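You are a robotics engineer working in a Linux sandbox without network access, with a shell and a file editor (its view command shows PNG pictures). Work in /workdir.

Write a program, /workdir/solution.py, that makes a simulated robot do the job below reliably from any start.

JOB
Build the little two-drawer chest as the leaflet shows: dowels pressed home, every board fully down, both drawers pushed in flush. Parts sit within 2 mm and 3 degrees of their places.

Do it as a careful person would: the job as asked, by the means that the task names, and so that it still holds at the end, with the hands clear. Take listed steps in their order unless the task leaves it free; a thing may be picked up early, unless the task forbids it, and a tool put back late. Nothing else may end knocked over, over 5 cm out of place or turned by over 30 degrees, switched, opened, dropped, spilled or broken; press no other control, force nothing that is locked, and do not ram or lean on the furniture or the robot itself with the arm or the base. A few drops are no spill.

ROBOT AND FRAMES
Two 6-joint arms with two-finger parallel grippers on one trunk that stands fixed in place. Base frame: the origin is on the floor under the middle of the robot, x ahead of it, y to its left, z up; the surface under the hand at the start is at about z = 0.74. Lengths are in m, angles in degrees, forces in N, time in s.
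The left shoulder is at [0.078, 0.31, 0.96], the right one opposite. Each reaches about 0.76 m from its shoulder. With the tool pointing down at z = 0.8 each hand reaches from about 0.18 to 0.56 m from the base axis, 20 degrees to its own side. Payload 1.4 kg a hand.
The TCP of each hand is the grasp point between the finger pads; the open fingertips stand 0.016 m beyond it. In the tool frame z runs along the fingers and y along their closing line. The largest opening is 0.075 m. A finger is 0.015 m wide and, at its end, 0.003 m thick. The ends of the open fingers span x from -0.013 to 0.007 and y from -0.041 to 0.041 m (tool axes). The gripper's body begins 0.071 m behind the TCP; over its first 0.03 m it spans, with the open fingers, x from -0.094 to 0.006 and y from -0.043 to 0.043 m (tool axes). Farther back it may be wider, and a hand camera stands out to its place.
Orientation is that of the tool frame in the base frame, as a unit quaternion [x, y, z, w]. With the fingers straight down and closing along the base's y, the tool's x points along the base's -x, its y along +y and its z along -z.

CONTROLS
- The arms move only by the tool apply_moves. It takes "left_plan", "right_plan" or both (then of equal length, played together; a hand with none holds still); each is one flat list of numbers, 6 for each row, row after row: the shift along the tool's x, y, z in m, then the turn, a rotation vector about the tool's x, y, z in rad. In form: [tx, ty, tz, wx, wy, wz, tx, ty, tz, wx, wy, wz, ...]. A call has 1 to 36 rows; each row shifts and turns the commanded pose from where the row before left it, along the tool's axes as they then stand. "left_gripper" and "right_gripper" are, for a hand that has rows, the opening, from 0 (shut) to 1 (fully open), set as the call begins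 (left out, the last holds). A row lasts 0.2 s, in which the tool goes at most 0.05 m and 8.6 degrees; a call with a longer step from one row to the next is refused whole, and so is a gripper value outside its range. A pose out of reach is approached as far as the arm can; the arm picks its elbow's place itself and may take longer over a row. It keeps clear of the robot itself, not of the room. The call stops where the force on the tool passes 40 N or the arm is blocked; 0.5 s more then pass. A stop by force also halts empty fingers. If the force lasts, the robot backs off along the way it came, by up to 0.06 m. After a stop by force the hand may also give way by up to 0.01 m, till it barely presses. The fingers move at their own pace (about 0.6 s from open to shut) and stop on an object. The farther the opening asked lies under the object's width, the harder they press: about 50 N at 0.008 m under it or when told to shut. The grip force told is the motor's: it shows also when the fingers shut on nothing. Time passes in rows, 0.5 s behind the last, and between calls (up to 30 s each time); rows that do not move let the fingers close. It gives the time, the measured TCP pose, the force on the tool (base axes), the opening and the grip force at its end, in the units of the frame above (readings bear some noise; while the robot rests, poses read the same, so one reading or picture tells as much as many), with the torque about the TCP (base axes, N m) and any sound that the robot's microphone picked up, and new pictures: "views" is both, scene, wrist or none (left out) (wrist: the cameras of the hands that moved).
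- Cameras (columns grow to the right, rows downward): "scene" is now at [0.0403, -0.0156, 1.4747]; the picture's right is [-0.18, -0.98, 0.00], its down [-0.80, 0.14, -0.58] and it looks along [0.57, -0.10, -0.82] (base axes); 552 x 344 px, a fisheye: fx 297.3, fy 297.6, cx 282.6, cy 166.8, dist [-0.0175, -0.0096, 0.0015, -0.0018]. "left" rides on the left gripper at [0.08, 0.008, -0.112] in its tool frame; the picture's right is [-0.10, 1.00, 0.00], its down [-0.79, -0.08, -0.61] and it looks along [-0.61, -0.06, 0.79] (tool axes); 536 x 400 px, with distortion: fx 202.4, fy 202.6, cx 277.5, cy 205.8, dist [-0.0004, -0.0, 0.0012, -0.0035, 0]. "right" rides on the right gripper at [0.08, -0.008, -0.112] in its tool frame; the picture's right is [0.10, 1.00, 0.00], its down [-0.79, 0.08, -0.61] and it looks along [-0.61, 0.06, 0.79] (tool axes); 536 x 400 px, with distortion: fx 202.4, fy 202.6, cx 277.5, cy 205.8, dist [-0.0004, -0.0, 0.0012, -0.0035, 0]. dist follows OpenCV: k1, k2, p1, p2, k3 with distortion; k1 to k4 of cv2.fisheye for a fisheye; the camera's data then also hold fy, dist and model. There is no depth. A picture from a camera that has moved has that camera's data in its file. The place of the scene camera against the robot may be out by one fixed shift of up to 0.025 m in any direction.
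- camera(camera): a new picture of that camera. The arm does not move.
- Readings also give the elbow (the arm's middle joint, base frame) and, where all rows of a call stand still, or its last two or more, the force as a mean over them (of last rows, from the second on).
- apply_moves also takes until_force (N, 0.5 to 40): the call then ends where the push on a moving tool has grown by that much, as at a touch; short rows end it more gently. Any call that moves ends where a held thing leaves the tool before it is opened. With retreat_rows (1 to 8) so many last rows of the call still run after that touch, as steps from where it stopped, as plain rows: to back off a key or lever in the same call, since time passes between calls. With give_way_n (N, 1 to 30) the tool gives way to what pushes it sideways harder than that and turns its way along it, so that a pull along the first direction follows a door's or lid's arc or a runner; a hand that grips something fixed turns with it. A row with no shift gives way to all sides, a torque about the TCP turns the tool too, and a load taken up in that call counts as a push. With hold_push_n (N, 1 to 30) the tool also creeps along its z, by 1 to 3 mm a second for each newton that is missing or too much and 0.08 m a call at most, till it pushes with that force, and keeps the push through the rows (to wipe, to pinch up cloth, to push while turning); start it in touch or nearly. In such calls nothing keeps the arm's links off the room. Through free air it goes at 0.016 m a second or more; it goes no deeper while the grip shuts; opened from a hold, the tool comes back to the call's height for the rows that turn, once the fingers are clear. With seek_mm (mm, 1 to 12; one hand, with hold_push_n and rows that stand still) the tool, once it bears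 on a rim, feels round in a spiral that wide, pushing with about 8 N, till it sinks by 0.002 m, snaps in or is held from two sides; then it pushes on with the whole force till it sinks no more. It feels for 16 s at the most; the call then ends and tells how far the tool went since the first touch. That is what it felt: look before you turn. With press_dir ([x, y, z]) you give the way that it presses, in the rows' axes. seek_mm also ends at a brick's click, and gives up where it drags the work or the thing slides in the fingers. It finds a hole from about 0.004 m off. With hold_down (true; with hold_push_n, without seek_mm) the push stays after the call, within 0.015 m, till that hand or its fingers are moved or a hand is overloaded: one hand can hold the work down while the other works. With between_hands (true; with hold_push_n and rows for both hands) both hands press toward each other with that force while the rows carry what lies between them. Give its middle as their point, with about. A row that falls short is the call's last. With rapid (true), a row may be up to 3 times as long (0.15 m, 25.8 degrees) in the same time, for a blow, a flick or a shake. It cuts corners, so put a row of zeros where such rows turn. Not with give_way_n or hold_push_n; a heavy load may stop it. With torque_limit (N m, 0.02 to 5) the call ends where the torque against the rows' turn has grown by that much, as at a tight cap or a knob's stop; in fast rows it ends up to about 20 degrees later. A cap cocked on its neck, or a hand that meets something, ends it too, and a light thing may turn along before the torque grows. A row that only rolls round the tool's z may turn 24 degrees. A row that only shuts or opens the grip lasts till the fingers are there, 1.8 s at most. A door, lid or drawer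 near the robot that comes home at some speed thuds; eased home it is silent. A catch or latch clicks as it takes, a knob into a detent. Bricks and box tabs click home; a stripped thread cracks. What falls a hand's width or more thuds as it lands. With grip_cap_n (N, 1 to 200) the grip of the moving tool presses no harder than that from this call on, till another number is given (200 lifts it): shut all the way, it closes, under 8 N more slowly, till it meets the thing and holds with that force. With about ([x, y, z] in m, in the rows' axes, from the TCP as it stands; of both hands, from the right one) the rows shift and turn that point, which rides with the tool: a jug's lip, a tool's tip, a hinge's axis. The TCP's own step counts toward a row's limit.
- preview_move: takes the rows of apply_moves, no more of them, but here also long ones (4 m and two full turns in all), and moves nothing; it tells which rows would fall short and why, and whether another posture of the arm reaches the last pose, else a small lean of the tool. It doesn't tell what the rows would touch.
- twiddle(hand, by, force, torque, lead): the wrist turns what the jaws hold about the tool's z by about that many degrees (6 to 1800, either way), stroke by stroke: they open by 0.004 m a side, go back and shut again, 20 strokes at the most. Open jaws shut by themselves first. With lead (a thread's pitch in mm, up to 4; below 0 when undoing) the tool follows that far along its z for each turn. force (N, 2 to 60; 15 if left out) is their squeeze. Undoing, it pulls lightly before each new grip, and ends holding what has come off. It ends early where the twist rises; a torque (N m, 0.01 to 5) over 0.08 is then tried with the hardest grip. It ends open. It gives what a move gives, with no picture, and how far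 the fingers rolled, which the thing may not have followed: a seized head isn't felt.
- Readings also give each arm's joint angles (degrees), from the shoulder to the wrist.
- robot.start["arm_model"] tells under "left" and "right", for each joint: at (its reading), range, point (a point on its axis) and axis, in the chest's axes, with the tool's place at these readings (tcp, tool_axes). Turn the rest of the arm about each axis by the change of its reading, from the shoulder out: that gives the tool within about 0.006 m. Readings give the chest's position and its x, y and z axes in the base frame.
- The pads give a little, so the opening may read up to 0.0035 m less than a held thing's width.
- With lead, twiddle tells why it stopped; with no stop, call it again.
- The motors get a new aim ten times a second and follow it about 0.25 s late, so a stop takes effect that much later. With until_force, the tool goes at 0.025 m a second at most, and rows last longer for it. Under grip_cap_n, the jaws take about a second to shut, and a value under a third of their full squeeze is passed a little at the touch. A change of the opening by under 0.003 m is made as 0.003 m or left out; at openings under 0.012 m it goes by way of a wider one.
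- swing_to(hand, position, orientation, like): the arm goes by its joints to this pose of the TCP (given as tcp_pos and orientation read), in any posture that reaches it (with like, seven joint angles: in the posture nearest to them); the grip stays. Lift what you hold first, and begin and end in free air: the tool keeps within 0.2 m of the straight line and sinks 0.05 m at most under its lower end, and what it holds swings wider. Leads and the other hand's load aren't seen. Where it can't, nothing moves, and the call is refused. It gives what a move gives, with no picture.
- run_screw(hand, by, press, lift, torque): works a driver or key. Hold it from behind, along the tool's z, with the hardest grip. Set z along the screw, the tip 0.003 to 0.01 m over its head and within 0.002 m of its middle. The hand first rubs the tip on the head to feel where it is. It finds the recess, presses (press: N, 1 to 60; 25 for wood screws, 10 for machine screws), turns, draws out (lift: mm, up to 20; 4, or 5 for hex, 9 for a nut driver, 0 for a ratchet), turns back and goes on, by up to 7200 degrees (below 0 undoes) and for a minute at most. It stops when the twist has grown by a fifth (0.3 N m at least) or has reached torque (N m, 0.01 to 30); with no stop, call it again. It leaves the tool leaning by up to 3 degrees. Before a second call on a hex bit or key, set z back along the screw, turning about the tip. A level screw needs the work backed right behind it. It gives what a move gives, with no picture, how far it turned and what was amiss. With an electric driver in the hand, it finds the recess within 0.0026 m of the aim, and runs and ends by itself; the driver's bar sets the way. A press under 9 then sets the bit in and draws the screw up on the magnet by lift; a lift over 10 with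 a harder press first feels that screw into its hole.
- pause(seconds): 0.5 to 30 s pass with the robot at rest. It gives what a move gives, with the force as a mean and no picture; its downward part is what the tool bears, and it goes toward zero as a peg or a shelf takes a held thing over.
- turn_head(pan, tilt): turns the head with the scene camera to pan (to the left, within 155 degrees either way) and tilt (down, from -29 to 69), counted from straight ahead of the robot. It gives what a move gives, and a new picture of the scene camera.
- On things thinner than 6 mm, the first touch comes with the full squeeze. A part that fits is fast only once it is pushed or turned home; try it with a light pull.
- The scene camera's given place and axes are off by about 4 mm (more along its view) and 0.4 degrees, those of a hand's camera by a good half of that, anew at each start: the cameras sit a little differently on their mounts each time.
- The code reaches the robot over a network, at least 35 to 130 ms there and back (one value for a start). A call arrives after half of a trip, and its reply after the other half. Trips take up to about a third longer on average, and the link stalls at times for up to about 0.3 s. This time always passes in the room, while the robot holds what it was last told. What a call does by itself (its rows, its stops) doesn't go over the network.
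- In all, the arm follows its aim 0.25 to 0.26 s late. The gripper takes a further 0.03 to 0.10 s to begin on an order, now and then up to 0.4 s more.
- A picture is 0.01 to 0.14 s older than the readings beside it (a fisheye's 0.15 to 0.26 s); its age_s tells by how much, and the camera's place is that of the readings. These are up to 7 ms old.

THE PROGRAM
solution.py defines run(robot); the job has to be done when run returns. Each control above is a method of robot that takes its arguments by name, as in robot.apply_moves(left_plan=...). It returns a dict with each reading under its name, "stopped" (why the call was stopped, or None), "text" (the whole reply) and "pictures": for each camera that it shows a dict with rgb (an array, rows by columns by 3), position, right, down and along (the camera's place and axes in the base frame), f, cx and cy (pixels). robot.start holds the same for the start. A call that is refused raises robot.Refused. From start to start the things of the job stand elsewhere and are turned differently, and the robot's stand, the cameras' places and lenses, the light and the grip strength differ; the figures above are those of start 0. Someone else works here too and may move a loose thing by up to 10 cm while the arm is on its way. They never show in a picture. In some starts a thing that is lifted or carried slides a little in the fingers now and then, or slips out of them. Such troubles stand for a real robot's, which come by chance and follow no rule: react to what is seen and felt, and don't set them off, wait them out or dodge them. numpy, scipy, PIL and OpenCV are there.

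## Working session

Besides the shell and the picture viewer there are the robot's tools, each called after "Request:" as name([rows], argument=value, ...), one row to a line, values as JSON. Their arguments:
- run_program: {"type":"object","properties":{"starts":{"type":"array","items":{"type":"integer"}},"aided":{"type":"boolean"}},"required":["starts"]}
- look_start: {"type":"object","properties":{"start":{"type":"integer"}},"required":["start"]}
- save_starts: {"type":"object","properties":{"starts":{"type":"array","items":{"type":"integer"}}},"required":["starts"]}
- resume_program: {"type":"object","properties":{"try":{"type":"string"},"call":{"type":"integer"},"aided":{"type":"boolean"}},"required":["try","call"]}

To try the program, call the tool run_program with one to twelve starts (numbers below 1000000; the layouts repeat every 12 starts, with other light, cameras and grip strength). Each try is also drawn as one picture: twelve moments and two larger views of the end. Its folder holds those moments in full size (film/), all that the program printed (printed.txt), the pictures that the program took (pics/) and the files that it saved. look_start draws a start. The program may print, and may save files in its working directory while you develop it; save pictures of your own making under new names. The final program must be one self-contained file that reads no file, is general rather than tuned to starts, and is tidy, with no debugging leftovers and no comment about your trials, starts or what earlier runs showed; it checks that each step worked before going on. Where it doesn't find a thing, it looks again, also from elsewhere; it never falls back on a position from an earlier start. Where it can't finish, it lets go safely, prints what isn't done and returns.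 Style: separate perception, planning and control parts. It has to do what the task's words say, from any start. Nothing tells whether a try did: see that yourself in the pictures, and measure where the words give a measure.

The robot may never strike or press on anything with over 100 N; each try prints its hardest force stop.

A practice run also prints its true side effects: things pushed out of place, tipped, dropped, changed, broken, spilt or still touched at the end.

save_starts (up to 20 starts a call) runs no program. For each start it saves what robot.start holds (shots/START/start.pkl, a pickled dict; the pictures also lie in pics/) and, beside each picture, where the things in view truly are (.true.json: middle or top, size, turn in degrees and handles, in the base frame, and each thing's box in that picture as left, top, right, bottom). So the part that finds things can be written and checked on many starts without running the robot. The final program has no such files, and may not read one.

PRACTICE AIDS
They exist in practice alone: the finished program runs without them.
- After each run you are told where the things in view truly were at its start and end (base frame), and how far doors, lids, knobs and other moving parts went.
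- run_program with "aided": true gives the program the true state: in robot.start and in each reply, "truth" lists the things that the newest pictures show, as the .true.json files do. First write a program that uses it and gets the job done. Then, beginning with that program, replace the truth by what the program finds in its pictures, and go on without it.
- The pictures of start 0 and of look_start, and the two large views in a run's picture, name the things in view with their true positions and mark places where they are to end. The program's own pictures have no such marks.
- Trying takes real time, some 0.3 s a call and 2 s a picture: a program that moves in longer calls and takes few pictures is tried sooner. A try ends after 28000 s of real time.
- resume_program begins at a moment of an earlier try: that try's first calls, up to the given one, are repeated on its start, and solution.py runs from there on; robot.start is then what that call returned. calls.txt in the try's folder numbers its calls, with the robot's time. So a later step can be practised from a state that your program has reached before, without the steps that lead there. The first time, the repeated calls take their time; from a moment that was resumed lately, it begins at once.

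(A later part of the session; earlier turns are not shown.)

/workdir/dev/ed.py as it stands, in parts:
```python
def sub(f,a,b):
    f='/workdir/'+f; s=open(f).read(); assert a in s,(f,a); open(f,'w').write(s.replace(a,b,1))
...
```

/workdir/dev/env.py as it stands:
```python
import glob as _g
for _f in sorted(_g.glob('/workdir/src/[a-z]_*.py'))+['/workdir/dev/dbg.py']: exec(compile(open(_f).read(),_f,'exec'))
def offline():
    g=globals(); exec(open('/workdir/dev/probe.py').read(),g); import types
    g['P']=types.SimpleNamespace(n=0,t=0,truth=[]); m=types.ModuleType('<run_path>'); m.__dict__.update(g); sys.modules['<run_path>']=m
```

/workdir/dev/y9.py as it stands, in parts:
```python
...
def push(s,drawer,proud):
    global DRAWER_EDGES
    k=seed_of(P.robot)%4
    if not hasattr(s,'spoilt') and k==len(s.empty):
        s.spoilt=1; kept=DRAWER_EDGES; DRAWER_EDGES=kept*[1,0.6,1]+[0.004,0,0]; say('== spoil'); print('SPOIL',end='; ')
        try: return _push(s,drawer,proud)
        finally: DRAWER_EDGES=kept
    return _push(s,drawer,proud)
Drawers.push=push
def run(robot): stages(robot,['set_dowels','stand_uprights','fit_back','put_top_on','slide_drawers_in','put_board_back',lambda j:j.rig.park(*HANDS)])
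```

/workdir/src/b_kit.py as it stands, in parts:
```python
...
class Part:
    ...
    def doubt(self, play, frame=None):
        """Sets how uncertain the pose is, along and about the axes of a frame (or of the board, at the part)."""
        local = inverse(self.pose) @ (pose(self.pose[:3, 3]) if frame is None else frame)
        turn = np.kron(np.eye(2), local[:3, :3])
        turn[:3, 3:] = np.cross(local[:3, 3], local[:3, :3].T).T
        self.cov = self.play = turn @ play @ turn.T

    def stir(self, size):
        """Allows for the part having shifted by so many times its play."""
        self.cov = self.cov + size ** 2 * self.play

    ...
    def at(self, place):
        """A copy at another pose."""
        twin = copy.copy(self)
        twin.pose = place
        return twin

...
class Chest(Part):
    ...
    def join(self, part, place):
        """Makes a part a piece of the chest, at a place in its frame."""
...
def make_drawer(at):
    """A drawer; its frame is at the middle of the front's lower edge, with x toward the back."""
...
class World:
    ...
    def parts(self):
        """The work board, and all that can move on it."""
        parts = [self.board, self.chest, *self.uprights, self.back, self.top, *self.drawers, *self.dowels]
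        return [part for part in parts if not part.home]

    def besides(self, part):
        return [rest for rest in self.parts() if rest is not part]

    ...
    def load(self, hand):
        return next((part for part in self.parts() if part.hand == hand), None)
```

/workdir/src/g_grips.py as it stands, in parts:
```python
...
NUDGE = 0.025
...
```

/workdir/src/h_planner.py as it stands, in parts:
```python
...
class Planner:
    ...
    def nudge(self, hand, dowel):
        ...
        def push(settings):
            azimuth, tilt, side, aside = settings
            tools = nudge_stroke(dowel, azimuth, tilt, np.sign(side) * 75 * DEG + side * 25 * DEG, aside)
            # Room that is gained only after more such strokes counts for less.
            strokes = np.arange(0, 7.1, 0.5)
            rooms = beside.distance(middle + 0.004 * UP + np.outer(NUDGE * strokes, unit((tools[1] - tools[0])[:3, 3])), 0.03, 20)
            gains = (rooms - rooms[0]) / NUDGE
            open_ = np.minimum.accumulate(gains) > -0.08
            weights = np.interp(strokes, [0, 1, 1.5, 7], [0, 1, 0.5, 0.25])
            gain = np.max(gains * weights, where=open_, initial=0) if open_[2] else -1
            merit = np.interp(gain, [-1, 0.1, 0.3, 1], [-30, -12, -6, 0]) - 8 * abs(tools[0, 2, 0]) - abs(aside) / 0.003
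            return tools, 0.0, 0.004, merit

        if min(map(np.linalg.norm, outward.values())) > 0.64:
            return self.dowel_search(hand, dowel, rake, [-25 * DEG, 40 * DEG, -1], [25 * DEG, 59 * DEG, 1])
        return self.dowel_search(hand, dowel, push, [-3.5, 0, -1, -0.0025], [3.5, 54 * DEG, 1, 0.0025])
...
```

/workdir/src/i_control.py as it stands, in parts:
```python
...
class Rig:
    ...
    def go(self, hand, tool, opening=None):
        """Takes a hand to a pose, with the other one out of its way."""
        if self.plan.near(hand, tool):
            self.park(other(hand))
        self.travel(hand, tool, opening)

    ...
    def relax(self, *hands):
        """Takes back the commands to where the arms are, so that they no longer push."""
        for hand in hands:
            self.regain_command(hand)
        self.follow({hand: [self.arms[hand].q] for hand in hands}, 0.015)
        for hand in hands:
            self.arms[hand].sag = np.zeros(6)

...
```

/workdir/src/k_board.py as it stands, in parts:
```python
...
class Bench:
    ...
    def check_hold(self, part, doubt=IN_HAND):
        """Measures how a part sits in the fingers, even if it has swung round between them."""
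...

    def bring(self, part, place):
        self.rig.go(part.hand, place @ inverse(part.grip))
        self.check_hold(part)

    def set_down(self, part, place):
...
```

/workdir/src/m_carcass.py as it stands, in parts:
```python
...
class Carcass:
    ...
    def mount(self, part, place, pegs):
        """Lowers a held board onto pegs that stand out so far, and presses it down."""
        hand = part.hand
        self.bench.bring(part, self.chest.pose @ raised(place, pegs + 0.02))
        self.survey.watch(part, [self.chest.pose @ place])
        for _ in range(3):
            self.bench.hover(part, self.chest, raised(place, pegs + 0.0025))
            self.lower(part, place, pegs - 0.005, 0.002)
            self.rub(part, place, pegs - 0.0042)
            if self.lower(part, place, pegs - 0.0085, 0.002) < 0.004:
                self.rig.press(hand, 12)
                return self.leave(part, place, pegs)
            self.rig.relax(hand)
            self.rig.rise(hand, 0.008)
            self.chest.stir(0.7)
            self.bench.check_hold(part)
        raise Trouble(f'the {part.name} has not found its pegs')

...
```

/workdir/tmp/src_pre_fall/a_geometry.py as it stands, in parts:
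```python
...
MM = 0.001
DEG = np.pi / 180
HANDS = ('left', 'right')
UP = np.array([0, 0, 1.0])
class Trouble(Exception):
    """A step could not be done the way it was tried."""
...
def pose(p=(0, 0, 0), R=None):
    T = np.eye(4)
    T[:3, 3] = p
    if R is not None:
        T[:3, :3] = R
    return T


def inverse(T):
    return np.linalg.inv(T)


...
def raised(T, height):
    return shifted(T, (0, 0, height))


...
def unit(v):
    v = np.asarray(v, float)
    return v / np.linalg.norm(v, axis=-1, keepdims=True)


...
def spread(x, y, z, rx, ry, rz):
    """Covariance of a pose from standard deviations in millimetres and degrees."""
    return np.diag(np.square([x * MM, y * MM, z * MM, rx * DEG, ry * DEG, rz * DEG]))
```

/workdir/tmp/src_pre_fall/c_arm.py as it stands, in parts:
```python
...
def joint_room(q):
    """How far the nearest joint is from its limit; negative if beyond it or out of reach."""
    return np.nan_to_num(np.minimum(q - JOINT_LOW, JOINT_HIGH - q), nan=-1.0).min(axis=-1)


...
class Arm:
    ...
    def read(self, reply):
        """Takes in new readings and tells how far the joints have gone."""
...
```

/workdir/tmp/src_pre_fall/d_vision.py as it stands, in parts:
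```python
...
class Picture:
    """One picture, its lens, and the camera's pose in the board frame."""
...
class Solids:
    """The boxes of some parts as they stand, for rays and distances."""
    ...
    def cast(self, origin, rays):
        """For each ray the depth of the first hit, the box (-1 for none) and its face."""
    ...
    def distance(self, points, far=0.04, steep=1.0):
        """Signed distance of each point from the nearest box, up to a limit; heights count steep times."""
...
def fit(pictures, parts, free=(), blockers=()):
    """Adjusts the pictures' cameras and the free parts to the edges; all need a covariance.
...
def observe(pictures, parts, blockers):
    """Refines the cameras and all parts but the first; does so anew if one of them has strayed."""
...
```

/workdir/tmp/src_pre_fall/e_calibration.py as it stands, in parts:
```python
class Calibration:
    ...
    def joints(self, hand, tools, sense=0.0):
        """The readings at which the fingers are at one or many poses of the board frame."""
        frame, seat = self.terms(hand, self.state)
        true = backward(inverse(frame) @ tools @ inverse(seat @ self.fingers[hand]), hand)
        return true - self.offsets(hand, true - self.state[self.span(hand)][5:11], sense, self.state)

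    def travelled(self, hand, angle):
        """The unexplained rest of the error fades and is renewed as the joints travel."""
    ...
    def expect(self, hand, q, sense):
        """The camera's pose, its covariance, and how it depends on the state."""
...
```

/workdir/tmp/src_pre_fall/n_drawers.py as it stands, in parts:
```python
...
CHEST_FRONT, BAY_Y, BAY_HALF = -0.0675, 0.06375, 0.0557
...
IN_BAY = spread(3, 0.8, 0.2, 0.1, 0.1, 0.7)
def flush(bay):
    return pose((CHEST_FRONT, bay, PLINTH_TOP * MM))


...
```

```bash
cd /workdir; cat > /tmp/e1.py <<'EOF'
exec(open('/workdir/dev/ed.py').read()); Z='src/z_job.py'
sub(K,'''        finally:
            self.rig.relax(*HANDS)
            before''','''        finally:
            with contextlib.suppress(Trouble):
                self.rig.relax(*HANDS)
            before''')
sub(K,'''    def bring(self, part, place):
        self.rig.go(part.hand, place @ inverse(part.grip))
        self.check_hold(part)
''','''    def bring(self, part, place, *onward):
        """Carries a held part to a place; if it has turned too far in the fingers for that or what follows, it is to go back."""
        tools = np.array([place, *onward]) @ inverse(part.grip)
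        if not part.fallen and joint_room(self.cal.joints(part.hand, tools)).min() < -5 * DEG:
            part.errand = part.taken_from
            raise Trouble(f'the {part.name} sits badly in the fingers')
        self.rig.go(part.hand, tools[0])
        self.check_hold(part)
''')
sub(M,'''        self.bench.bring(part, self.chest.pose @ raised(place, pegs + 0.02))
        self.survey.watch''','''        self.bench.bring(part, self.chest.pose @ raised(place, pegs + 0.02), self.chest.pose @ raised(place, pegs))
        self.survey.watch''')
sub(H,'''            strokes = np.arange(0, 7.1, 0.5)
            rooms = beside.distance(middle + 0.004 * UP + np.outer(NUDGE * strokes, unit((tools[1] - tools[0])[:3, 3])), 0.03, 20)
''','''            strokes, way = np.arange(0, 7.1, 0.5), unit((tools[1] - tools[0])[:3, 3])
            rooms = beside.distance(middle + np.outer(NUDGE * strokes, way) + [[0.004 * UP], [0.028 * UP]], 0.03, 20).min(axis=0)
''')
sub(H,'''- abs(aside) / 0.003
            return tools, 0.0, 0.004, merit
''','''- abs(aside) / 0.003
            # Pushed across its length, a dowel rolls on, and should not end under the top.
            ends_under = Solids([self.world.top]).cast(middle * [1, 1, 0] + 0.032 * UP, 0.12 * way[None])[0][0] < 1
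            return tools, 0.0, 0.004, merit - 8 * ends_under * (1 - abs(way @ dowel.pose[:3, 2]))
''')
EOF
python3 /tmp/e1.py; cat src/d_vision.py; grep -n "NUDGE" -A3 src/g_grips.py | head -40
```

```text
# ======================================================================================
# Perception: pictures, outlines of the parts in them, and fits of poses to the outlines
# ======================================================================================

# Usual log brightness and log red/blue ratio of each material; unknown for OTHER.
TINT = np.array([[np.nan, np.nan], [0, 0.05], [-0.8, -0.45], [-0.4, 0.6], [-0.4, 0.3],
                 [-1.6, 0.05], [-1.2, 0.65], [-0.15, 0.0]])
BOX_EDGES = [(axis, a, b) for axis in range(3) for a in (0, 1) for b in (0, 1)]


class Picture:
    """One picture, its lens, and the camera's pose in the board frame."""

    def __init__(self, data, hand=None):
        self.hand = hand
        self.rgb = data['rgb'].astype(np.float32)
        self.size = np.array(self.rgb.shape[1::-1])
        self.focal = np.array([data['f'], data.get('fy', data['f'])])
        self.centre = np.array([data['cx'], data['cy']])
        self.dist = np.r_[data.get('dist', ()), np.zeros(5)][:5]
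        self.fisheye = data.get('model') == 'fisheye'
        u, _, v = np.linalg.svd(np.array([data['right'], data['down'], data['along']]).T)
        self.given = pose(data['position'], u @ v)
        self.pose = self.given
        self.cov = self.solids = self.free = self.outline = self.counts = None
        self.blockers, self.sound = [], False

    def bend(self, xy):
        r2 = np.sum(xy * xy, axis=-1, keepdims=True)
        if self.fisheye:
            r = np.sqrt(r2) + 1e-12
            angle = np.arctan(r)
            return xy * angle * np.polyval(np.r_[self.dist[3::-1], 1], angle ** 2) / r
        k1, k2, p1, p2, k3 = self.dist
        p = np.array([p2, p1])
        return xy * (1 + r2 * (k1 + r2 * (k2 + r2 * k3)) + 2 * (xy @ p)[..., None]) + p * r2

    def project(self, points):
        """Pixels and depths of points of the board frame."""
        local = (points - self.pose[:3, 3]) @ self.pose[:3, :3]
        depth = local[..., 2]
        xy = np.clip(local[..., :2] / np.maximum(depth, 1e-4)[..., None], -8, 8)
        return self.bend(xy) * self.focal + self.centre, depth

    def rays(self, pixels):
        """Directions through pixels, scaled to unit depth."""
        bent = (np.asarray(pixels, float) - self.centre) / self.focal
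        if self.fisheye:
            r = np.linalg.norm(bent, axis=-1, keepdims=True) + 1e-12
            angle = r
            for _ in range(4):
                angle = r / np.polyval(np.r_[self.dist[3::-1], 1], angle ** 2)
            xy = bent * np.tan(np.minimum(angle, 1.5)) / r
        else:
            xy = bent
            for _ in range(3):
                xy = xy + bent - self.bend(xy)
        return np.concatenate([xy, np.ones_like(xy[..., :1])], axis=-1) @ self.pose[:3, :3].T

    def on_level(self, pixels, z):
        rays = self.rays(pixels)
        return self.pose[:3, 3] + rays * ((z - self.pose[2, 3]) / rays[..., 2:])

    def inside(self, pixels, margin=2):
        return np.all((pixels > margin) & (pixels < self.size - 1 - margin), axis=-1)

    def sample(self, pixels, image=None):
        image = self.rgb if image is None else image
        flat = pixels.reshape(-1, pixels.shape[-2], 2).astype(np.float32)
        values = cv2.remap(image, flat, None, cv2.INTER_LINEAR, borderMode=cv2.BORDER_REPLICATE)
        return values.reshape(pixels.shape[:-1] + image.shape[2:])


class Solids:
    """The boxes of some parts as they stand, for rays and distances."""

    def __init__(self, parts, bulk=True):
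        rows = [(part, lo, hi, colour) for part in parts for lo, hi, colour in part.boxes + part.bulk * bulk]
        self.parts = [row[0] for row in rows]
        self.axes = np.array([part.pose[:3, :3] for part in self.parts]).reshape(-1, 3, 3)
        self.middle = np.array([apply(part.pose, (lo + hi) / 2) for part, lo, hi, _ in rows]).reshape(-1, 3)
        self.half = np.array([(hi - lo) / 2 for _, lo, hi, _ in rows]).reshape(-1, 3)
        self.colour = np.array([row[3] for row in rows] + [OTHER])

    def entries(self, origin, rays):
        """For each ray and each box the depth at which it enters (infinite if never), and that for each pair of faces."""
        rays = rays.reshape(-1, 3).astype(np.float32)
        start = np.einsum('bji,bj->bi', self.axes, origin - self.middle)
        enters, leave = [], np.inf
        for axis in range(3):
            slope = 1 / (rays @ self.axes[:, :, axis].T.astype(np.float32) + np.float32(1e-9))
            middle = -start[:, axis].astype(np.float32) * slope
            reach = self.half[:, axis].astype(np.float32) * np.abs(slope)
            enters.append(middle - reach)
            leave = np.minimum(leave, middle + reach)
        enter = np.maximum(np.maximum(enters[0], enters[1]), enters[2])
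        enter[(enter > leave) | (enter < 0.02)] = np.inf
        return enter, enters

    def cast(self, origin, rays):
        """For each ray the depth of the first hit, the box (-1 for none) and its face."""
        shape, (enter, enters) = rays.shape[:-1], self.entries(origin, rays)
        box = enter.argmin(axis=1)
        row = np.arange(len(box))
        depth = enter[row, box]
        face = np.argmax([e[row, box] for e in enters], axis=0)
        none = np.isinf(depth)
        return depth.reshape(shape), np.where(none, -1, box).reshape(shape), np.where(none, 0, face).reshape(shape)

    def distance(self, points, far=0.04, steep=1.0):
        """Signed distance of each point from the nearest box, up to a limit; heights count steep times."""
        flat = points.reshape(-1, 3).astype(np.float32)
        order = np.argsort(flat[:, 1])
        x, y, z = ordered = np.ascontiguousarray(flat[order].T)
        least = np.full(len(flat), far, np.float32)
        reach = np.einsum('bij,bj->bi', np.abs(self.axes), self.half) + far
        low, high = self.middle - reach, self.middle + reach
        for b in np.flatnonzero(np.all((high > ordered.min(axis=1)) & (low < ordered.max(axis=1)), axis=1)):
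            i, j = np.searchsorted(y, np.float32([low[b, 1], high[b, 1]]))
            near = i + np.flatnonzero((z[i:j] < high[b, 2]) & (x[i:j] > low[b, 0]) & (x[i:j] < high[b, 0]))
            beyond = np.abs(self.axes[b].T @ (ordered[:, near] - self.middle[b][:, None])) - self.half[b][:, None]
            beyond[np.abs(self.axes[b, 2]).argmax()] *= steep
            outside = np.sqrt(np.square(np.maximum(beyond, 0)).sum(axis=0))
            least[near] = np.minimum(least[near], outside + np.minimum(beyond.max(axis=0), 0))
        result = np.empty_like(least)
        result[order] = least
        return result.reshape(points.shape[:-1])


def box_pieces(picture, part):
    """Short pieces (from, to) of the box edges of a part that face the camera."""
    eye = apply(inverse(part.pose), picture.pose[:3, 3])
    lines = []
    for lo, hi, _ in part.boxes:
        ends = (lo, hi)
        facing = (eye < lo, eye > hi)
        for axis, a, b in BOX_EDGES:
            i, j = (axis + 1) % 3, (axis + 2) % 3
            if facing[a][i] or facing[b][j]:
                line = np.array([lo, hi])
                line[:, i], line[:, j] = ends[a][i], ends[b][j]
                lines.append(line)
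    if not lines:
        return np.zeros((0, 2, 3))
    lines = apply(part.pose, np.array(lines))
    share = np.linspace(0, 1, 41)
    pixels, depth = picture.project(lines[:, :1] + share[:, None] * (lines[:, 1:] - lines[:, :1]))
    seen = picture.inside(pixels, -10) & (depth > 0.02)
    lengths = np.linalg.norm(np.diff(pixels, axis=1), axis=2) * (seen[:, 1:] & seen[:, :-1])
    pieces = [np.zeros((0, 2, 3))]
    for line, run in zip(lines, np.c_[np.zeros(len(lines)), np.cumsum(lengths, axis=1)]):
        if run[-1] > 7:
            cuts = np.interp(np.linspace(1.5, run[-1] - 1.5, int(run[-1] / 16) + 2), run, share)
            points = line[0] + cuts[:, None] * (line[1] - line[0])
            pieces.append(np.stack([points[:-1], points[1:]], axis=1))
    return np.concatenate(pieces)


def round_pieces(picture, points):
    """Short pieces of the outline of a convex round piece, with its inside on their left."""
    pixels, depth = picture.project(points)
    if depth.min() < 0.02 or not picture.inside(pixels).any():
        return np.zeros((0, 2, 3))
    hull = cv2.convexHull(pixels.astype(np.float32), clockwise=True, returnPoints=False)[:, 0]
    hull = np.r_[hull, hull[0]]
    run = np.r_[0, np.cumsum(np.linalg.norm(np.diff(pixels[hull], axis=0), axis=1))]
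    if run[-1] < 11:
        return np.zeros((0, 2, 3))
    middles = np.linspace(0, run[-1], max(6, int(run[-1] / 4)), endpoint=False)
    at = (middles[:, None] + [-0.8, 0.8]) % run[-1]
    return np.stack([np.interp(at, run, points[hull, axis]) for axis in range(3)], axis=-1)


class Outline:
    """The pieces of outline that a picture should show of some parts."""

    def __init__(self, picture, parts, solids):
        pieces, owner, colour = [np.zeros((0, 2, 3))], [], []
        for index, part in enumerate(parts):
            if part.edges:
                groups = [(round_pieces(picture, apply(part.pose, points)), c) for points, c in part.rounds]
                for found, c in groups + [(box_pieces(picture, part), -1)]:
                    pieces.append(found)
                    owner += [index] * len(found)
                    colour += [c] * len(found)
        pieces, owner, colour = np.concatenate(pieces), np.array(owner, int), np.array(colour, int)
        pixels, depth = picture.project(pieces)
        along = unit(pixels[:, 1] - pixels[:, 0] + 1e-9)
        normal = np.c_[-along[:, 1], along[:, 0]]
        across = pixels[:, :, None] + np.array([-2.6, -0.8, 0.8, 2.6])[:, None] * normal[:, None, None]
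        hit, box, face = solids.cast(picture.pose[:3, 3], picture.rays(across))
        label, seen = box * 3 + face, solids.colour[box]
        is_round = colour >= 0
        hidden = hit < (depth * 0.96 - 0.002)[:, :, None]
        grazing = picture.focal[0] * 0.06
        near = np.abs(hit - depth[:, :, None]) < depth[:, :, None] / grazing
        index_of = {id(part): index for index, part in enumerate(parts)}
        own = np.array([index_of.get(id(part), -1) for part in solids.parts] + [-1])[box] == owner[:, None, None]
        step = (label[:, :, 1] != label[:, :, 2]) & np.any((own & near)[:, :, 1:3], axis=2)
        flush = (face[:, :, 1] == face[:, :, 2]) & (seen[:, :, 1] == seen[:, :, 2]) & np.all(near[:, :, 1:3], axis=2)
        step &= ~(flush & np.all(own[:, :, 1:3], axis=2))
        contrast = seen[:, :, 1] != seen[:, :, 2]
        alone = (label[:, :, 0] == label[:, :, 1]) & (label[:, :, 2] == label[:, :, 3])
        plain = (seen[:, :, 0] == seen[:, :, 1]) & (seen[:, :, 2] == seen[:, :, 3])
        good_box = np.all(step & (alone | (contrast & plain)), axis=1) & np.all(seen[:, 0] == seen[:, 1], axis=1)
        covered = hit < (depth - 0.0006 - depth / picture.focal[0])[:, :, None]
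        sunk = np.any(covered[:, :, 1], axis=1) & (colour != BLACK)
        good_round = ~sunk & ~np.any(hidden[:, :, :2] | (hidden & ~own)[:, :, 2:], axis=(1, 2))
        keep = np.where(is_round, good_round, good_box) & np.all(picture.inside(pixels, 4), axis=1)
        sides = np.c_[np.where(is_round, colour, seen[:, 0, 1]), seen[:, 0, 2]]

        self.picture, self.owner, self.sides = picture, owner[keep], sides[keep]
        self.pixels, self.normal, self.points = pixels[keep], normal[keep], pieces[keep].mean(axis=1)
        self.noise = np.where(is_round, 0.5, np.where(np.all(alone & contrast, axis=1), 0.3, 0.55))[keep]
        moved = picture.project(self.points[:, None] + np.vstack([np.zeros(3), 1e-4 * np.eye(3)]))[0]
        self.slope = np.einsum('nij,nj->ni', moved[:, 1:] - moved[:, :1], self.normal) / 1e-4
        self.trust = np.zeros(len(self.owner))

    def search(self, reach):
        """The four likeliest edges across each piece: their offsets in pixels and their weights."""
        if len(self.owner) == 0:
            return np.zeros((0, 4)), np.zeros((0, 4))
        steps = np.arange(-reach - 2, reach + 2.1, 0.5)
        share = np.linspace(0, 1, 7)[:, None]
        line = self.pixels[:, :1] + share * (self.pixels[:, 1:] - self.pixels[:, :1])
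        profile = self.picture.sample(line[:, :, None] + steps[:, None] * self.normal[:, None, None]).mean(axis=1)
        change = profile[:, 3:] + profile[:, 2:-1] - profile[:, 1:-2] - profile[:, :-3]
        strength = np.sqrt(np.square(change).mean(axis=2)) / 2
        before, middle, after = strength[:, :-2], strength[:, 1:-1], strength[:, 2:]
        fine = 0.25 * (after - before) / np.maximum(2 * middle - before - after, 1e-3)
        offsets = (steps[2:-3] + 0.25) + np.clip(fine, -0.25, 0.25)
        logs = np.log(profile + 12)
        jump = logs[:, :-5] - logs[:, 5:]
        light, tint = jump.mean(axis=2), jump[..., 0] - jump[..., 2]
        expected = TINT[self.sides[:, 0]] - TINT[self.sides[:, 1]]
        misfit = np.square((light - expected[:, :1]) / 0.6) + np.square((tint - 0.8 * expected[:, 1:]) / 0.28)
        match = np.where(np.isnan(misfit), 0.4, 0.04 + np.exp(-0.5 * np.nan_to_num(misfit)))
        weights = np.where((middle >= before) & (middle > after), match * middle ** 2 / (middle ** 2 + 36), 0)
        best = np.argsort(-weights * (1 - 0.3 * np.abs(offsets) / reach), axis=1)[:, :4]
        return np.take_along_axis(offsets, best, 1), np.take_along_axis(weights, best, 1)

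    def jacobian(self, T):
        """Pixels that each piece moves for a step of a frame T that carries it."""
        return np.c_[self.slope @ T[:3, :3], np.cross(self.points - T[:3, 3], self.slope) @ T[:3, :3]]


def agreement(offsets, weights, moved, width):
    """Weight of each found edge when the pieces have moved so far."""
    return weights * np.exp(-0.5 * np.square((offsets - moved[..., None]) / width))


def solve_offsets(J, offsets, weights, noise, mean, cov, widths, starts):
    """The robust step that lays the pieces on their edges, and its information matrix."""
    prior = np.linalg.inv(cov)
    trials = [np.zeros(len(mean))]
    if starts:
        draws = np.random.default_rng(0).standard_normal((starts, len(mean))) @ np.linalg.cholesky(cov).T + mean
        scores = agreement(offsets, weights, draws @ J.T, widths[0]).max(axis=2).sum(axis=1)
        trials += list(draws[np.argsort(-scores)[:5]])
    best = None
    rows = np.arange(len(J))
    for step in trials:
        for width in widths:
            for _ in range(2):
                support = agreement(offsets, weights, J @ step, width)
                choice = support.argmax(axis=1)
                trust = support[rows, choice] / (support.sum(axis=1) + 0.12)
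                scale = trust / (noise ** 2 + max(width - 0.7, 0) ** 2)
                information = J.T @ (J * scale[:, None])
                step = np.linalg.solve(information + prior, J.T @ (scale * offsets[rows, choice]) + prior @ mean)
        score = 3 * trust.sum() - 0.5 * (step - mean) @ prior @ (step - mean)
        if best is None or score > best[0]:
            best = score, step, information, trust
    return best[1:]


def fit(pictures, parts, free=(), blockers=()):
    """Adjusts the pictures' cameras and the free parts to the edges; all need a covariance.

    A held part rides on the camera of its hand, another on its base.  Returns for each part
    the number of pieces of outline that were looked for and the number found.
    """
    blocks = list(pictures) + list(free)
    cameras = {picture.hand: picture for picture in pictures}
    carrier = {id(part): cameras.get(part.hand) if part.hand else part.base for part in list(parts) + list(blockers)}
    size = 6 * len(blocks)
    cov = np.zeros((size, size))
    for i, block in enumerate(blocks):
        cov[6 * i:6 * i + 6, 6 * i:6 * i + 6] = block.cov
    total = np.zeros(size)
    reach = None
    for _ in range(4):
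        solids = Solids(list(parts) + list(blockers), bulk=False)
        outlines = [Outline(picture, parts, solids) for picture in pictures]
        J = np.zeros((sum(len(o.owner) for o in outlines), size))
        first = 0
        for outline in outlines:
            rows = slice(first, first + len(outline.owner))
            first = rows.stop
            for i, block in enumerate(blocks):
                rides = np.array([part is block or carrier[id(part)] is block for part in parts], float)
                sign = rides[outline.owner] - (block is outline.picture)
                J[rows, 6 * i:6 * i + 6] = sign[:, None] * outline.jacobian(block.pose)
        owner = np.concatenate([o.owner for o in outlines])
        if len(J) == 0:
            trust, information = np.zeros(0), 0
            break
        if reach is None:
            doubts = np.sqrt(np.sum(J @ cov * J, axis=1))
            doubt = max(np.percentile(doubts[owner == i], 80) for i in np.unique(owner))
            reach = int(np.clip(2.5 * doubt + 2, 4, 36))
        offsets, weights = map(np.concatenate, zip(*(outline.search(reach) for outline in outlines)))
        noise = np.concatenate([outline.noise for outline in outlines])
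        widths = np.geomspace(np.clip(reach / 4, 1.2, 4), 0.7, 3 if reach <= 4 else 5)
        starts = 0 if reach <= 5 else min(25 * reach, 600)
        step, information, trust = solve_offsets(J, offsets, weights, noise, -total, cov, widths, starts)
        total += step
        for i, block in enumerate(blocks):
            before, block.pose = block.pose, block.pose @ step_pose(step[6 * i:6 * i + 6])
            for part in list(parts) + list(blockers):
                if carrier[id(part)] is block:
                    part.pose = block.pose @ inverse(before) @ part.pose
        moved = np.abs(J @ step).max()
        if moved < 0.7 and reach <= 6:
            break
        reach = 4 if moved < 8 else 6
    after = np.linalg.inv(information + np.linalg.inv(cov))
    for i, block in enumerate(blocks):
        block.cov = after[6 * i:6 * i + 6, 6 * i:6 * i + 6]
    first = 0
    for outline in outlines:
        outline.trust = trust[first:first + len(outline.owner)]
        outline.picture.outline = outline
        first += len(outline.owner)
    return {part: (int(np.sum(owner == i)), int(np.sum(trust[owner == i] > 0.4))) for i, part in enumerate(parts)}


def refine(pictures, parts, free, blockers):
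    """Fits, but keeps only what the edges bear out.  Returns the parts that were found."""
    before = {part: (part.pose, part.cov) for part in free}
    for part in free:
        part.stir(0.1)
    counts = fit(pictures, parts, free, blockers)
    seen = [part for part, (looked, found) in counts.items() if found >= max(6, 0.5 * looked)]
    for picture in pictures:
        found = (picture.outline.trust > 0.4) & np.array([part in seen for part in parts])[picture.outline.owner]
        picture.sound, picture.counts = found.sum() >= max(6, 0.36 * len(found)), counts
    for part in free:
        if part not in seen:
            part.pose, part.cov = before[part]
    return seen


def seek(pictures, part, others):
    """A clearly better pose, somewhat further afield, for a part whose outline was hardly found; or None."""
    looked, found = pictures[0].counts[part]
    if part.boxes and looked >= 14 and found < 0.68 * looked:
        for size in (3,) if part.base else (3, 9):
            twin = part.at(part.pose)
            twin.stir(size)
            wanted, got = fit(list(map(copy.copy, pictures)), [twin], [twin], list(map(copy.copy, others)))[twin]
            if got > max(0.58 * wanted, 1.15 * found + 4):
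                return twin.pose
    return None


def observe(pictures, parts, blockers):
    """Refines the cameras and all parts but the first; does so anew if one of them has strayed."""
    before = [(thing, thing.pose, thing.cov) for thing in pictures + parts + blockers]
    seen = refine(pictures, parts, parts[1:], blockers)
    places = {part: seek(pictures, part, [rest for rest in parts if rest is not part] + blockers) for part in parts[1:]}
    strays = {part: place for part, place in places.items() if place is not None}
    if strays:
        for thing, place, cov in before:
            thing.pose, thing.cov = strays.get(thing, place), cov
        for part in strays:
            part.stir(1)
        seen = refine(pictures, parts, parts[1:], blockers)
    for part, (looked, found) in pictures[0].counts.items():
        missing = looked >= 25 and found < 0.3 * looked and all(picture.sound for picture in pictures)
        part.lost = bool(part.boxes) and part not in seen and (part.lost or missing)
    return seen


def foresee(picture, part, base, blockers):
    """How uncertain the corners of a part would be against a base, going by one picture that is yet to be taken."""
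    outline = Outline(picture, [part, base], Solids([part, base, *blockers], bulk=False))
    noise = np.hypot(outline.noise, 0.3 * MM * np.linalg.norm(outline.slope, axis=1))
    J = outline.jacobian(part.pose) / (noise * np.where(outline.sides[:, 0] == outline.sides[:, 1], 2, 1))[:, None]
    prior = np.linalg.inv(part.play + spread(1.5, 1.5, 1.5, 0.5, 0.5, 0.5) * (1 if part.hand else 0.2))
    cov = sum(np.linalg.inv(J[outline.owner == i].T @ J[outline.owner == i] + prior) for i in (0, 1))
    levers = np.array([np.c_[np.eye(3), np.cross(np.eye(3), corner).T] for corner in part.shell(1.0)])
    return np.sqrt(np.einsum('nij,jk,nik->n', levers, cov, levers).mean())
14:NUDGE = 0.025
15-FINGER_TAPER = 11.3 * DEG
16-# For each tilt of the hand, the middle and the half length of the pad's stretch that meets a lying dowel.
17-PAD_CHORD = np.array([(-28, -8, 8), (-15, -2.9, 8.6), (0, -1.7, 7.6), (15, 0.4, 6.3), (30, 3.8, 3.8), (45, 6, 3.3)])
--
118:    return np.array([tool, shifted(tool, (NUDGE + 0.006) * way)])
119-
120-
121-def rake_stroke(dowel, azimuth, tilt, side):
```

```bash
cd /workdir; cat dev/probe.py | head -80; cat dev/y9.py; grep -n -A14 "def make_drawer" src/b_kit.py; dev/lg.sh 046_start191 925 950 . 220; ls runs/046_start191/ | head -30
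```

```text
import types,traceback
def register():
    m=types.ModuleType(Part.__module__); m.__dict__.update(globals()); sys.modules[Part.__module__]=m
def strip(r):
    o=dict(r); o.pop('text',None)
    if 'pictures' in o: o['pictures']={c:{k:v for k,v in p.items() if k!='rgb'} for c,p in o['pictures'].items()}
    return o
LOGF=None
def say(*a):
    global LOGF
    LOGF=LOGF or open('log.txt','a'); print(f'[{P.n} {P.t:.0f}s]',*a,file=LOGF,flush=True)
class Probe:
    def __init__(s,robot): s.robot=robot; s.start=robot.start; s.Refused=robot.Refused; s.n=0; s.t=0; s.log=[('start',{},strip(s.start))]; s.truth={}; s.note(s.start); s.looks=0
    def note(s,r):
        s.t=r.get('t',s.t); s.force={h:np.round(r.get(h+'_wrist_force',[0,0,0])).astype(int).tolist() for h in HANDS}
        if 'truth' in r: s.truth=r['truth']
    def __getattr__(s,name):
        if name.startswith('__'): raise AttributeError(name)
        def f(**k):
            s.n+=1; r=getattr(s.robot,name)(**k); s.log.append((name,k,strip(r))); s.note(r)
            odd={a:b for a,b in r.items() if a=='heard' or ' hand' in a or 'went since' in a or (a=='stopped' and b)}
            if odd: say('  !',odd)
            return r
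        return f
class Pk(pickle.Pickler):
    def persistent_id(s,o): return 'robot' if isinstance(o,Probe) else None
class Un(pickle.Unpickler):
    def persistent_id(s,o): return None
    def persistent_load(s,i): return P
def keep(job,name):
    register(); f=open(name+'.ck','wb'); Pk(f).dump((job,P.n)); f.close(); say('checkpoint',name)
def load(name):
    register(); job,P.n=Un(open('/workdir/runs/'+name+'.ck','rb')).load(); return job
def mm(v): return (np.asarray(v)*1e3).round(1).tolist()
def true_board():
    tb=[t for t in P.truth if 'work board' in t['name']]
    if tb: P.B=pose([tb[0]['centre'][0],tb[0]['centre'][1],0.749],rot_z((tb[0]['yaw']+90)*DEG))
    return P.__dict__.get('B')
def true_of(part):
    B=true_board(); key=part.name.split()[-1].replace('chest','plinth'); ts=[t for t in P.truth if key in t['name']]
    if B is None or not ts: return None,
    cs=[apply(inverse(B),t['centre']) for t in ts]; i=int(np.argmin([np.linalg.norm(c-part.pose[:3,3]) for c in cs]))
    return mm(cs[i]),float(round(ts[i]['yaw']-heading(B)/DEG+90,1)),ts[i]['tilt']
def wrap(cls,name,after=None,before=None):
    f=getattr(cls,name)
    def g(self,*a,**k):
        if before: before(self,*a,**k)
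        r=f(self,*a,**k)
        if after: after(self,r,*a,**k)
        return r
    setattr(cls,name,g)
def after_look(rig,r,*hands):
    os.makedirs('ov',exist_ok=True)
    for p in r[0]:
        cv2.imwrite(f'ov/{P.n:04d}_{p.hand[0]}.jpg',overlay(p,2,txt=f'{P.n} {p.hand}'),[1,88])
    c=r[0][0].counts; tr=[(int((p.outline.trust>0.4).sum()),len(p.outline.trust)) for p in r[0]]
    say('look',''.join(h[0] for h in hands),tr,'unseen',[(p.name,c[p]) for p in c if c[p][0]>=10 and p not in r[1]],*[('held',c[p],mm(p.grip[:3,3]),p.grip[:3,2].round(2).tolist()) for p in c if p.hand])
def after_settle(rig,r,hand,goal,point=TIP_MIDDLE,*a,**k): say('settle',hand[0],mm(apply(rig.tool(hand),point)-apply(goal,point)))
_seek=seek
def seek(pictures,part,others):
    r=_seek(pictures,part,others)
    if r is not None: say('  stray',part.name,pictures[0].counts[part],mm(r[:3,3]-part.pose[:3,3]),round(np.linalg.norm(step_between(r,part.pose)[3:])/DEG,1))
    return r
def trouble_init(self,*a): Exception.__init__(self,*a); say('TROUBLE',*a)
def instrument(robot):
    global P
    P=Probe(robot); wrap(Rig,'look',after_look); wrap(Rig,'settle',after_settle); Trouble.__init__=trouble_init
    return P
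def finish():
    pickle.dump(P.log,open('log.pkl','wb')); print('calls',P.n,'t',P.t,'cpu',round(time.process_time()))
def seed_of(robot): return int(abs(robot.start['pictures']['scene']['f'])*1e4)%100000+int(robot.start['pictures']['left']['rgb'].sum())%1000
_push=Drawers.push
def push(s,drawer,proud):
    global DRAWER_EDGES
    k=seed_of(P.robot)%4
    if not hasattr(s,'spoilt') and k==len(s.empty):
        s.spoilt=1; kept=DRAWER_EDGES; DRAWER_EDGES=kept*[1,0.6,1]+[0.004,0,0]; say('== spoil'); print('SPOIL',end='; ')
        try: return _push(s,drawer,proud)
        finally: DRAWER_EDGES=kept
    return _push(s,drawer,proud)
Drawers.push=push
def run(robot): stages(robot,['set_dowels','stand_uprights','fit_back','put_top_on','slide_drawers_in','put_board_back',lambda j:j.rig.park(*HANDS)])
129:def make_drawer(at):
130-    """A drawer; its frame is at the middle of the front's lower edge, with x toward the back."""
131-    boxes = [(0, 7.8, -55.1, 55.1, 0.5, 72.8, PINK),
132-             (7.8, 116.5, -55.1, -50.2, 0, 62.8, WOOD), (7.8, 116.5, 50.2, 55.1, 0, 62.8, WOOD),
133-             (113.7, 118.7, -52.5, 52.5, 0, 62.8, WOOD), (7.8, 113.7, -50.2, 50.2, 0, 4.2, WOOD)]
134-    knob = turned([(-20, 5), (-16, 8.5), (-12, 4.5)])[:, ::-1] + [0, 0, 39]
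135-    return Part('drawer', boxes, [(knob, WOOD)], [(-20, 0, -8.5, 8.5, 30.5, 47.5, WOOD)], at)
136-
137-
138-def make_dowel(at):
139-    """A dowel; its frame is in its middle, with z along it."""
140-    shape = turned([(-15, 2.6), (-13.3, 4), (13.3, 4), (15, 2.6)])
141-    return Part('dowel', rounds=[(shape, WOOD)], bulk=[(-3.8, 3.8, -3.8, 3.8, -15, 15, WOOD)], at=at)
142-
143-
926 look r [(105,129)]
926 vantage l drawer 0.6 [-63.4,125.4,218.6]
926 vantage r drawer 0.6 [-7,-63.9,237.6]
928 look r [(126,155)]
928 == push [33.8,34.5] ([-101.6,63.3,17.2],[0.1,0,0.4]) ([34,64,53],0,0) ([85,-1,8],0,0)
928 == spoil
930 wary l [-39.9,97.3,118.4]
931 look l [(113,125)]
933 settle l [-0.3,-0.8,-0]
934 look l [(116,130)]
937 settle l [-0.6,0.6,-0.3]
940 vantage l drawer 0.6 [-87.6,93.6,194.9]
940 vantage r drawer 0.8 [-94.1,104.2,218]
942 look l [(201,231)]
942 == join drawer ([-67.9,63.1,17.4],[-0,-0.2,0.2]) ([72,62,53],0,0) ([85.4,0.6,0.6],[0,-0.1,0.2]) ([85,-1,8],0,0)
942 checkpoint slide_drawers_in
942 next_stop [543.6,-49.1] [543.6,-49.1] [(-0.0),(-1.3)]
942 next_stop [543.6,-49.1] [543.6,-49.1] [(-0.0),(-1.3)]
944 look l [(128,141)]
945 settle l [-0.4,-0.2,0.8]
947 settle l [-0.7,0.5,-0.9]
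948 look l [(103,118)]
950 fingers l 0.0 28.5 tip [-39.3,185.1,8.9]
<lambda>.ck
calls.txt
film
film.png
fit_back.ck
log.pkl
log.txt
ov
pics
printed.txt
put_board_back.ck
put_top_on.ck
set_dowels.ck
slide_drawers_in.ck
solution.py
stand_uprights.ck
```

```bash
cd /workdir; ls runs/046_start191/pics | tail -8; cat runs/046_start191/pics/$(ls runs/046_start191/pics | grep json | tail -1) | head -c 900; echo; grep -h -B1 "join drawer\|== pull\|sunken" runs/046_start19[1378]/log.txt | cut -c1-170; grep -n -A22 "^class Chest" src/b_kit.py; sed -n '/^class World/,$p' src/b_kit.py; sed -n '/^class Arm/,$p' src/c_arm.py
```

```text
991_right.json
991_right.png
993_right.json
993_right.png
996_left.json
996_left.png
999_left.json
999_left.png
{"position": [0.2912, 0.1178, 0.9247], "right": [0.8648, -0.0538, 0.4991], "down": [-0.3637, -0.7527, 0.5489], "along": [0.3461, -0.6563, -0.6705], "f": 202.4, "cx": 277.5, "cy": 205.8, "fy": 202.6, "dist": [-0.0004, -0.0, 0.0012, -0.0035, 0], "model": "radial", "age_s": 0.029}
[875 1724s] look l [(193, 205)] unseen []
[875 1724s] == join drawer ([-67.6, -64.5, 16.9], [-0.0, -0.0, 0.2]) ([68.0, -65.0, 53.0], 0.0, 0) ([84.3, 0.9, 0.4], [-0.1, -0.1, 0.2]) ([85.0, -1.0, 8.0], 0.0, 0)
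--
[942 1859s] look l [(201, 231)] unseen []
[942 1859s] == join drawer ([-67.9, 63.1, 17.4], [-0.0, -0.2, 0.2]) ([72.0, 62.0, 53.0], 0.0, 0) ([85.4, 0.6, 0.6], [0.0, -0.1, 0.2]) ([85.0, -1.0, 8.0], 0.0, 0)
--
[963 1894s] look l [(135, 176)] unseen []
[963 1894s] == join drawer ([-67.5, 63.3, 16.5], [0.1, 0.1, -0.4]) ([68.0, 64.0, 53.0], 0.0, 0) ([85.5, 1.1, 0.6], [0.0, -0.2, -0.2]) ([86.0, 0.0, 8.0], 0.0, 0)
--
[1012 1992s] look l [(195, 223)] unseen []
[1012 1992s] == pull ([-63.8, -67.0, 16.7], [-0.0, -0.0, 0.1]) ([70.0, -65.0, 53.0], 0.0, 0) ([85.0, -1.0, 8.0], 0.0, 0)
--
[1045 2066s] look l [(192, 225)] unseen []
[1045 2066s] == join drawer ([-68.6, -65.2, 17.3], [0.1, -0.1, -0.1]) ([67.0, -65.0, 53.0], -1.0, 0) ([85.3, -0.4, 0.7], [0.1, -0.3, 0.2]) ([86.0, -1.0, 8.0], 0.0, 0)
--
[824 1601s] look l [(168, 184)] unseen []
[824 1601s] == join drawer ([-67.4, -66.1, 17.6], [-0.1, 0.0, -0.9]) ([70.1, -64.8, 53.0], -1.0, 0) ([84.4, 0.2, 0.3], [0.0, -0.1, -0.1]) ([85.0, -1.5, 8.0], 0.0, 0)
--
[910 1786s] look l [(143, 156)] unseen []
[910 1786s] == join drawer ([-68.2, 62.8, 17.4], [0.0, 0.1, 0.1]) ([67.9, 62.2, 53.0], 0.0, 0) ([84.7, 1.2, 0.7], [0.0, -0.0, 0.4]) ([85.0, -1.5, 8.0], 0.0, 0)
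90:class Chest(Part):
91-    """The plinth with all that has come home on it; its frame is under the plinth's middle."""
92-
93-    def __init__(self):
94-        holes = [(turned([(PLINTH_TOP, 4.2)], x, y), BLACK) for x, y in HOLES]
95-        super().__init__('chest', [(-67.4, 67.4, -134.8, 134.8, 2.5, 16.8, WHITE)], holes, at=pose((0.085, 0, 0)))
96-
97-    def join(self, part, place):
98-        """Makes a part a piece of the chest, at a place in its frame."""
99-        boxes, bulk = ([(*np.sort(apply(place, [lo, hi]), axis=0), colour) for lo, hi, colour in group]
100-                       for group in (part.boxes, part.bulk))
101-        bare = [(points, colour) for points, colour in self.rounds
102-                if not any(np.all((lo < points.mean(axis=0)) & (points.mean(axis=0) < hi)) for lo, hi, _ in boxes + bulk)]
103-        self.rounds = bare + [(apply(place, points), colour) for points, colour in part.rounds]
104-        self.boxes, self.bulk, part.home = self.boxes + boxes, self.bulk + bulk, True
105-
106-    def pegs(self):
107-        """The dowels, pins and knobs alone."""
108-        twin = self.at(self.pose)
109-        twin.boxes = []
110-        return twin
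111-
112-
class World:
    """What is known of the things on the table."""

    def __init__(self):
        self.room, self.board, self.chest = make_room(), make_board(), Chest()
        self.uprights = [make_upright(name) for name in UPRIGHTS]
        self.back, self.top = make_back(), make_top()
        self.drawers, self.dowels = [], []

    def parts(self):
        """The work board, and all that can move on it."""
        parts = [self.board, self.chest, *self.uprights, self.back, self.top, *self.drawers, *self.dowels]
        return [part for part in parts if not part.home]

    def besides(self, part):
        return [rest for rest in self.parts() if rest is not part]

    def loose_dowels(self):
        return [dowel for dowel in self.dowels if not dowel.hand]

    def lost(self):
        return [part for part in self.parts() if part.lost and not part.hand]

    def load(self, hand):
        return next((part for part in self.parts() if part.hand == hand), None)
class Arm:
    """One arm: its readings, its command, the side of its gears' play, and the sag of its joints."""

    def __init__(self, hand, reply):
        self.hand = hand
        self.q = self.command = read_joints(reply, hand)
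        self.command_known = True
        self.sense, self.sag = np.zeros(6), np.zeros(6)
        self.read(reply)

    def read(self, reply):
        """Takes in new readings and tells how far the joints have gone."""
        before, self.q = self.q, read_joints(reply, self.hand)
        moved = self.q - before
        self.sense = np.clip(self.sense + moved / (0.12 * DEG) * (np.abs(moved) > 0.07 * DEG), -1, 1)
        lead = self.command - self.q
        self.sag = np.clip(self.sag, lead - 1.3 * STICKING, lead + 1.3 * STICKING)
        self.width, self.force = reply[self.hand + '_width'], reply[self.hand + '_wrist_force']
        self.gripping = self.width > 0.001 and reply[self.hand + '_grasp_force'] > 5
        return np.linalg.norm(moved)
```

View /workdir/runs/046_start191/ov/0942_l.jpg

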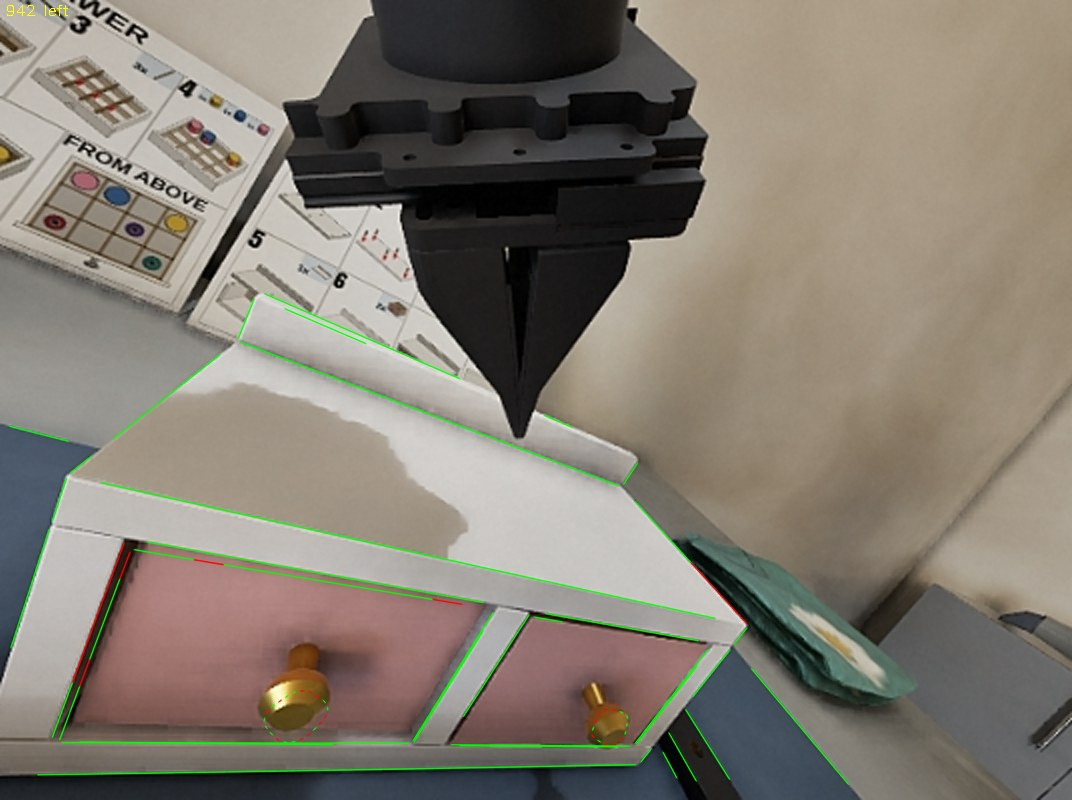

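```bash
cd /workdir; cat > /tmp/k1.py <<'EOF'
exec(open('/workdir/dev/env.py').read()); offline()
import re,json,glob
def pic(run,n,hand):
    d=json.load(open(f'/workdir/runs/{run}/pics/{n:03d}_{hand}.json')); d['rgb']=cv2.imread(f'/workdir/runs/{run}/pics/{n:03d}_{hand}.png')[...,::-1]; return Picture(d,hand)
def cases(run):
    L=open(f'/workdir/runs/{run}/log.txt').read().splitlines(); out=[]
    for i,l in enumerate(L):
        m=re.match(r'\[(\d+) \d+s\] == (join drawer|pull) \(\[([-\d.]+), ([-\d.]+),.*?\]\) \(\[([-\d.]+), ([-\d.]+),',l)
        if m:
            k=[j for j in range(i) if ' look ' in L[j]][-1]; h=L[k].split()[3]
            pl=re.findall(r'\(\[([-\d.]+), [-\d.]+, 8.0\]',l)
            out.append((int(L[k].split()[0][1:]),{'l':'left','r':'right'}[h[0]],float(m[3]),float(m[4]),float(m[5])-float(pl[0])+18 if pl else np.nan,m[2]))
    return out
def setup(run,n,hand,bay,done):
    job=load(run+'/put_top_on'); log=pickle.load(open(f'/workdir/runs/{run}/log.pkl','rb')); w=job.world; rig=job.rig
    for name,k,r in log[P.n:n+1]:
        for h,a in rig.arms.items():
            if h+'_tcp_pos' in r:
                mv=a.read(r)
                if mv>0.15*DEG: rig.cal.travelled(h,mv)
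    w.drawers=[]
    for b in done: w.chest.join(make_drawer(np.eye(4)),flush(b))
    p=pic(run,n,hand); a=rig.arms[hand]; p.pose,p.cov,_=rig.cal.expect(hand,a.q,a.sense); w.chest.stir(1)
    bl=[w.room]+[rig.plan.hand(h) for h in HANDS]
    d=make_drawer(w.chest.pose@flush(bay)); d.base=w.chest; d.doubt(IN_BAY); w.drawers=[d]
    p0=copy.copy(p); observe([p],w.parts(),bl)
    d.pose=w.chest.pose@flush(bay); d.doubt(IN_BAY); d.stir(0.5); w.chest.stir(0.5)
    seen=observe([p],w.parts(),bl); p.blockers=bl
    return job,p,d,seen
if __name__=='__main__':
  for run in sorted(r.split('/')[-1] for r in glob.glob('/workdir/runs/04[26]_*')):
    done=[]
    for n,hand,x,y,true,kind in cases(run):
        bay=np.sign(y)*BAY_Y
        if kind=='pull' or 'pull' in [c[5] for c in cases(run)] and done: 
            continue
        job,p,d,seen=setup(run,n,hand,bay,done); w=job.world
        dep=lambda T:round(((inverse(w.chest.pose)@T)[0,3]-CHEST_FRONT)/MM,1)
        knob=d.at(d.pose); knob.boxes=[]; knob.doubt(spread(4,0.3,0.1,0.05,0.05,0.05),w.chest.pose@flush(bay))
        pp=copy.copy(p)
        blk=d.at(d.pose); blk.rounds=[]
        c=fit([pp],[knob],[knob],[copy.copy(b) for b in w.besides(d)+[blk]])[knob]
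        sd=np.sqrt(knob.cov[0,0])/MM
        print(run,n,'logged',round(x+67.5,1),'true',round(true,1),'full',dep(d.pose),p.counts[d],'knob',dep(knob.pose),c,'sd',round(sd,2),flush=True)
        done.append(bay)
EOF
python3 /tmp/k1.py
```

```text
Traceback (most recent call last):
  File "/tmp/k1.py", line 37, in <module>
    job,p,d,seen=setup(run,n,hand,bay,done); w=job.world
                 ~~~~~^^^^^^^^^^^^^^^^^^^^^
  File "/tmp/k1.py", line 23, in setup
    p=pic(run,n,hand); a=rig.arms[hand]; p.pose,p.cov,_=rig.cal.expect(hand,a.q,a.sense); w.chest.stir(1)
  File "/tmp/k1.py", line 4, in pic
    d=json.load(open(f'/workdir/runs/{run}/pics/{n:03d}_{hand}.json')); d['rgb']=cv2.imread(f'/workdir/runs/{run}/pics/{n:03d}_{hand}.png')[...,::-1]; return Picture(d,hand)
                ~~~~^^^^^^^^^^^^^^^^^^^^^^^^^^^^^^^^^^^^^^^^^^^^^^^^^
FileNotFoundError: [Errno 2] No such file or directory: '/workdir/runs/042_start162/pics/945_left.json'
```

```bash
cd /workdir; ls runs/042_start162 | head -20; ls runs/042_start162/pics | wc -l; df -h /workdir | tail -1; sed -i 's/04\[26\]_/046_/' /tmp/k1.py; python3 /tmp/k1.py
```

```text
<lambda>.ck
calls.txt
film
film.png
fit_back.ck
log.pkl
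log.txt
ov
pics
printed.txt
put_board_back.ck
put_top_on.ck
set_dowels.ck
slide_drawers_in.ck
solution.py
stand_uprights.ck
780
/dev/vda        252G   24G   59G  29% /Traceback (most recent call last):
  File "/tmp/k1.py", line 37, in <module>
    job,p,d,seen=setup(run,n,hand,bay,done); w=job.world
                 ~~~~~^^^^^^^^^^^^^^^^^^^^^
  File "/tmp/k1.py", line 23, in setup
    p=pic(run,n,hand); a=rig.arms[hand]; p.pose,p.cov,_=rig.cal.expect(hand,a.q,a.sense); w.chest.stir(1)
  File "/tmp/k1.py", line 4, in pic
    d=json.load(open(f'/workdir/runs/{run}/pics/{n:03d}_{hand}.json')); d['rgb']=cv2.imread(f'/workdir/runs/{run}/pics/{n:03d}_{hand}.png')[...,::-1]; return Picture(d,hand)
                ~~~~^^^^^^^^^^^^^^^^^^^^^^^^^^^^^^^^^^^^^^^^^^^^^^^^^
FileNotFoundError: [Errno 2] No such file or directory: '/workdir/runs/046_start187/pics/920_left.json'
```

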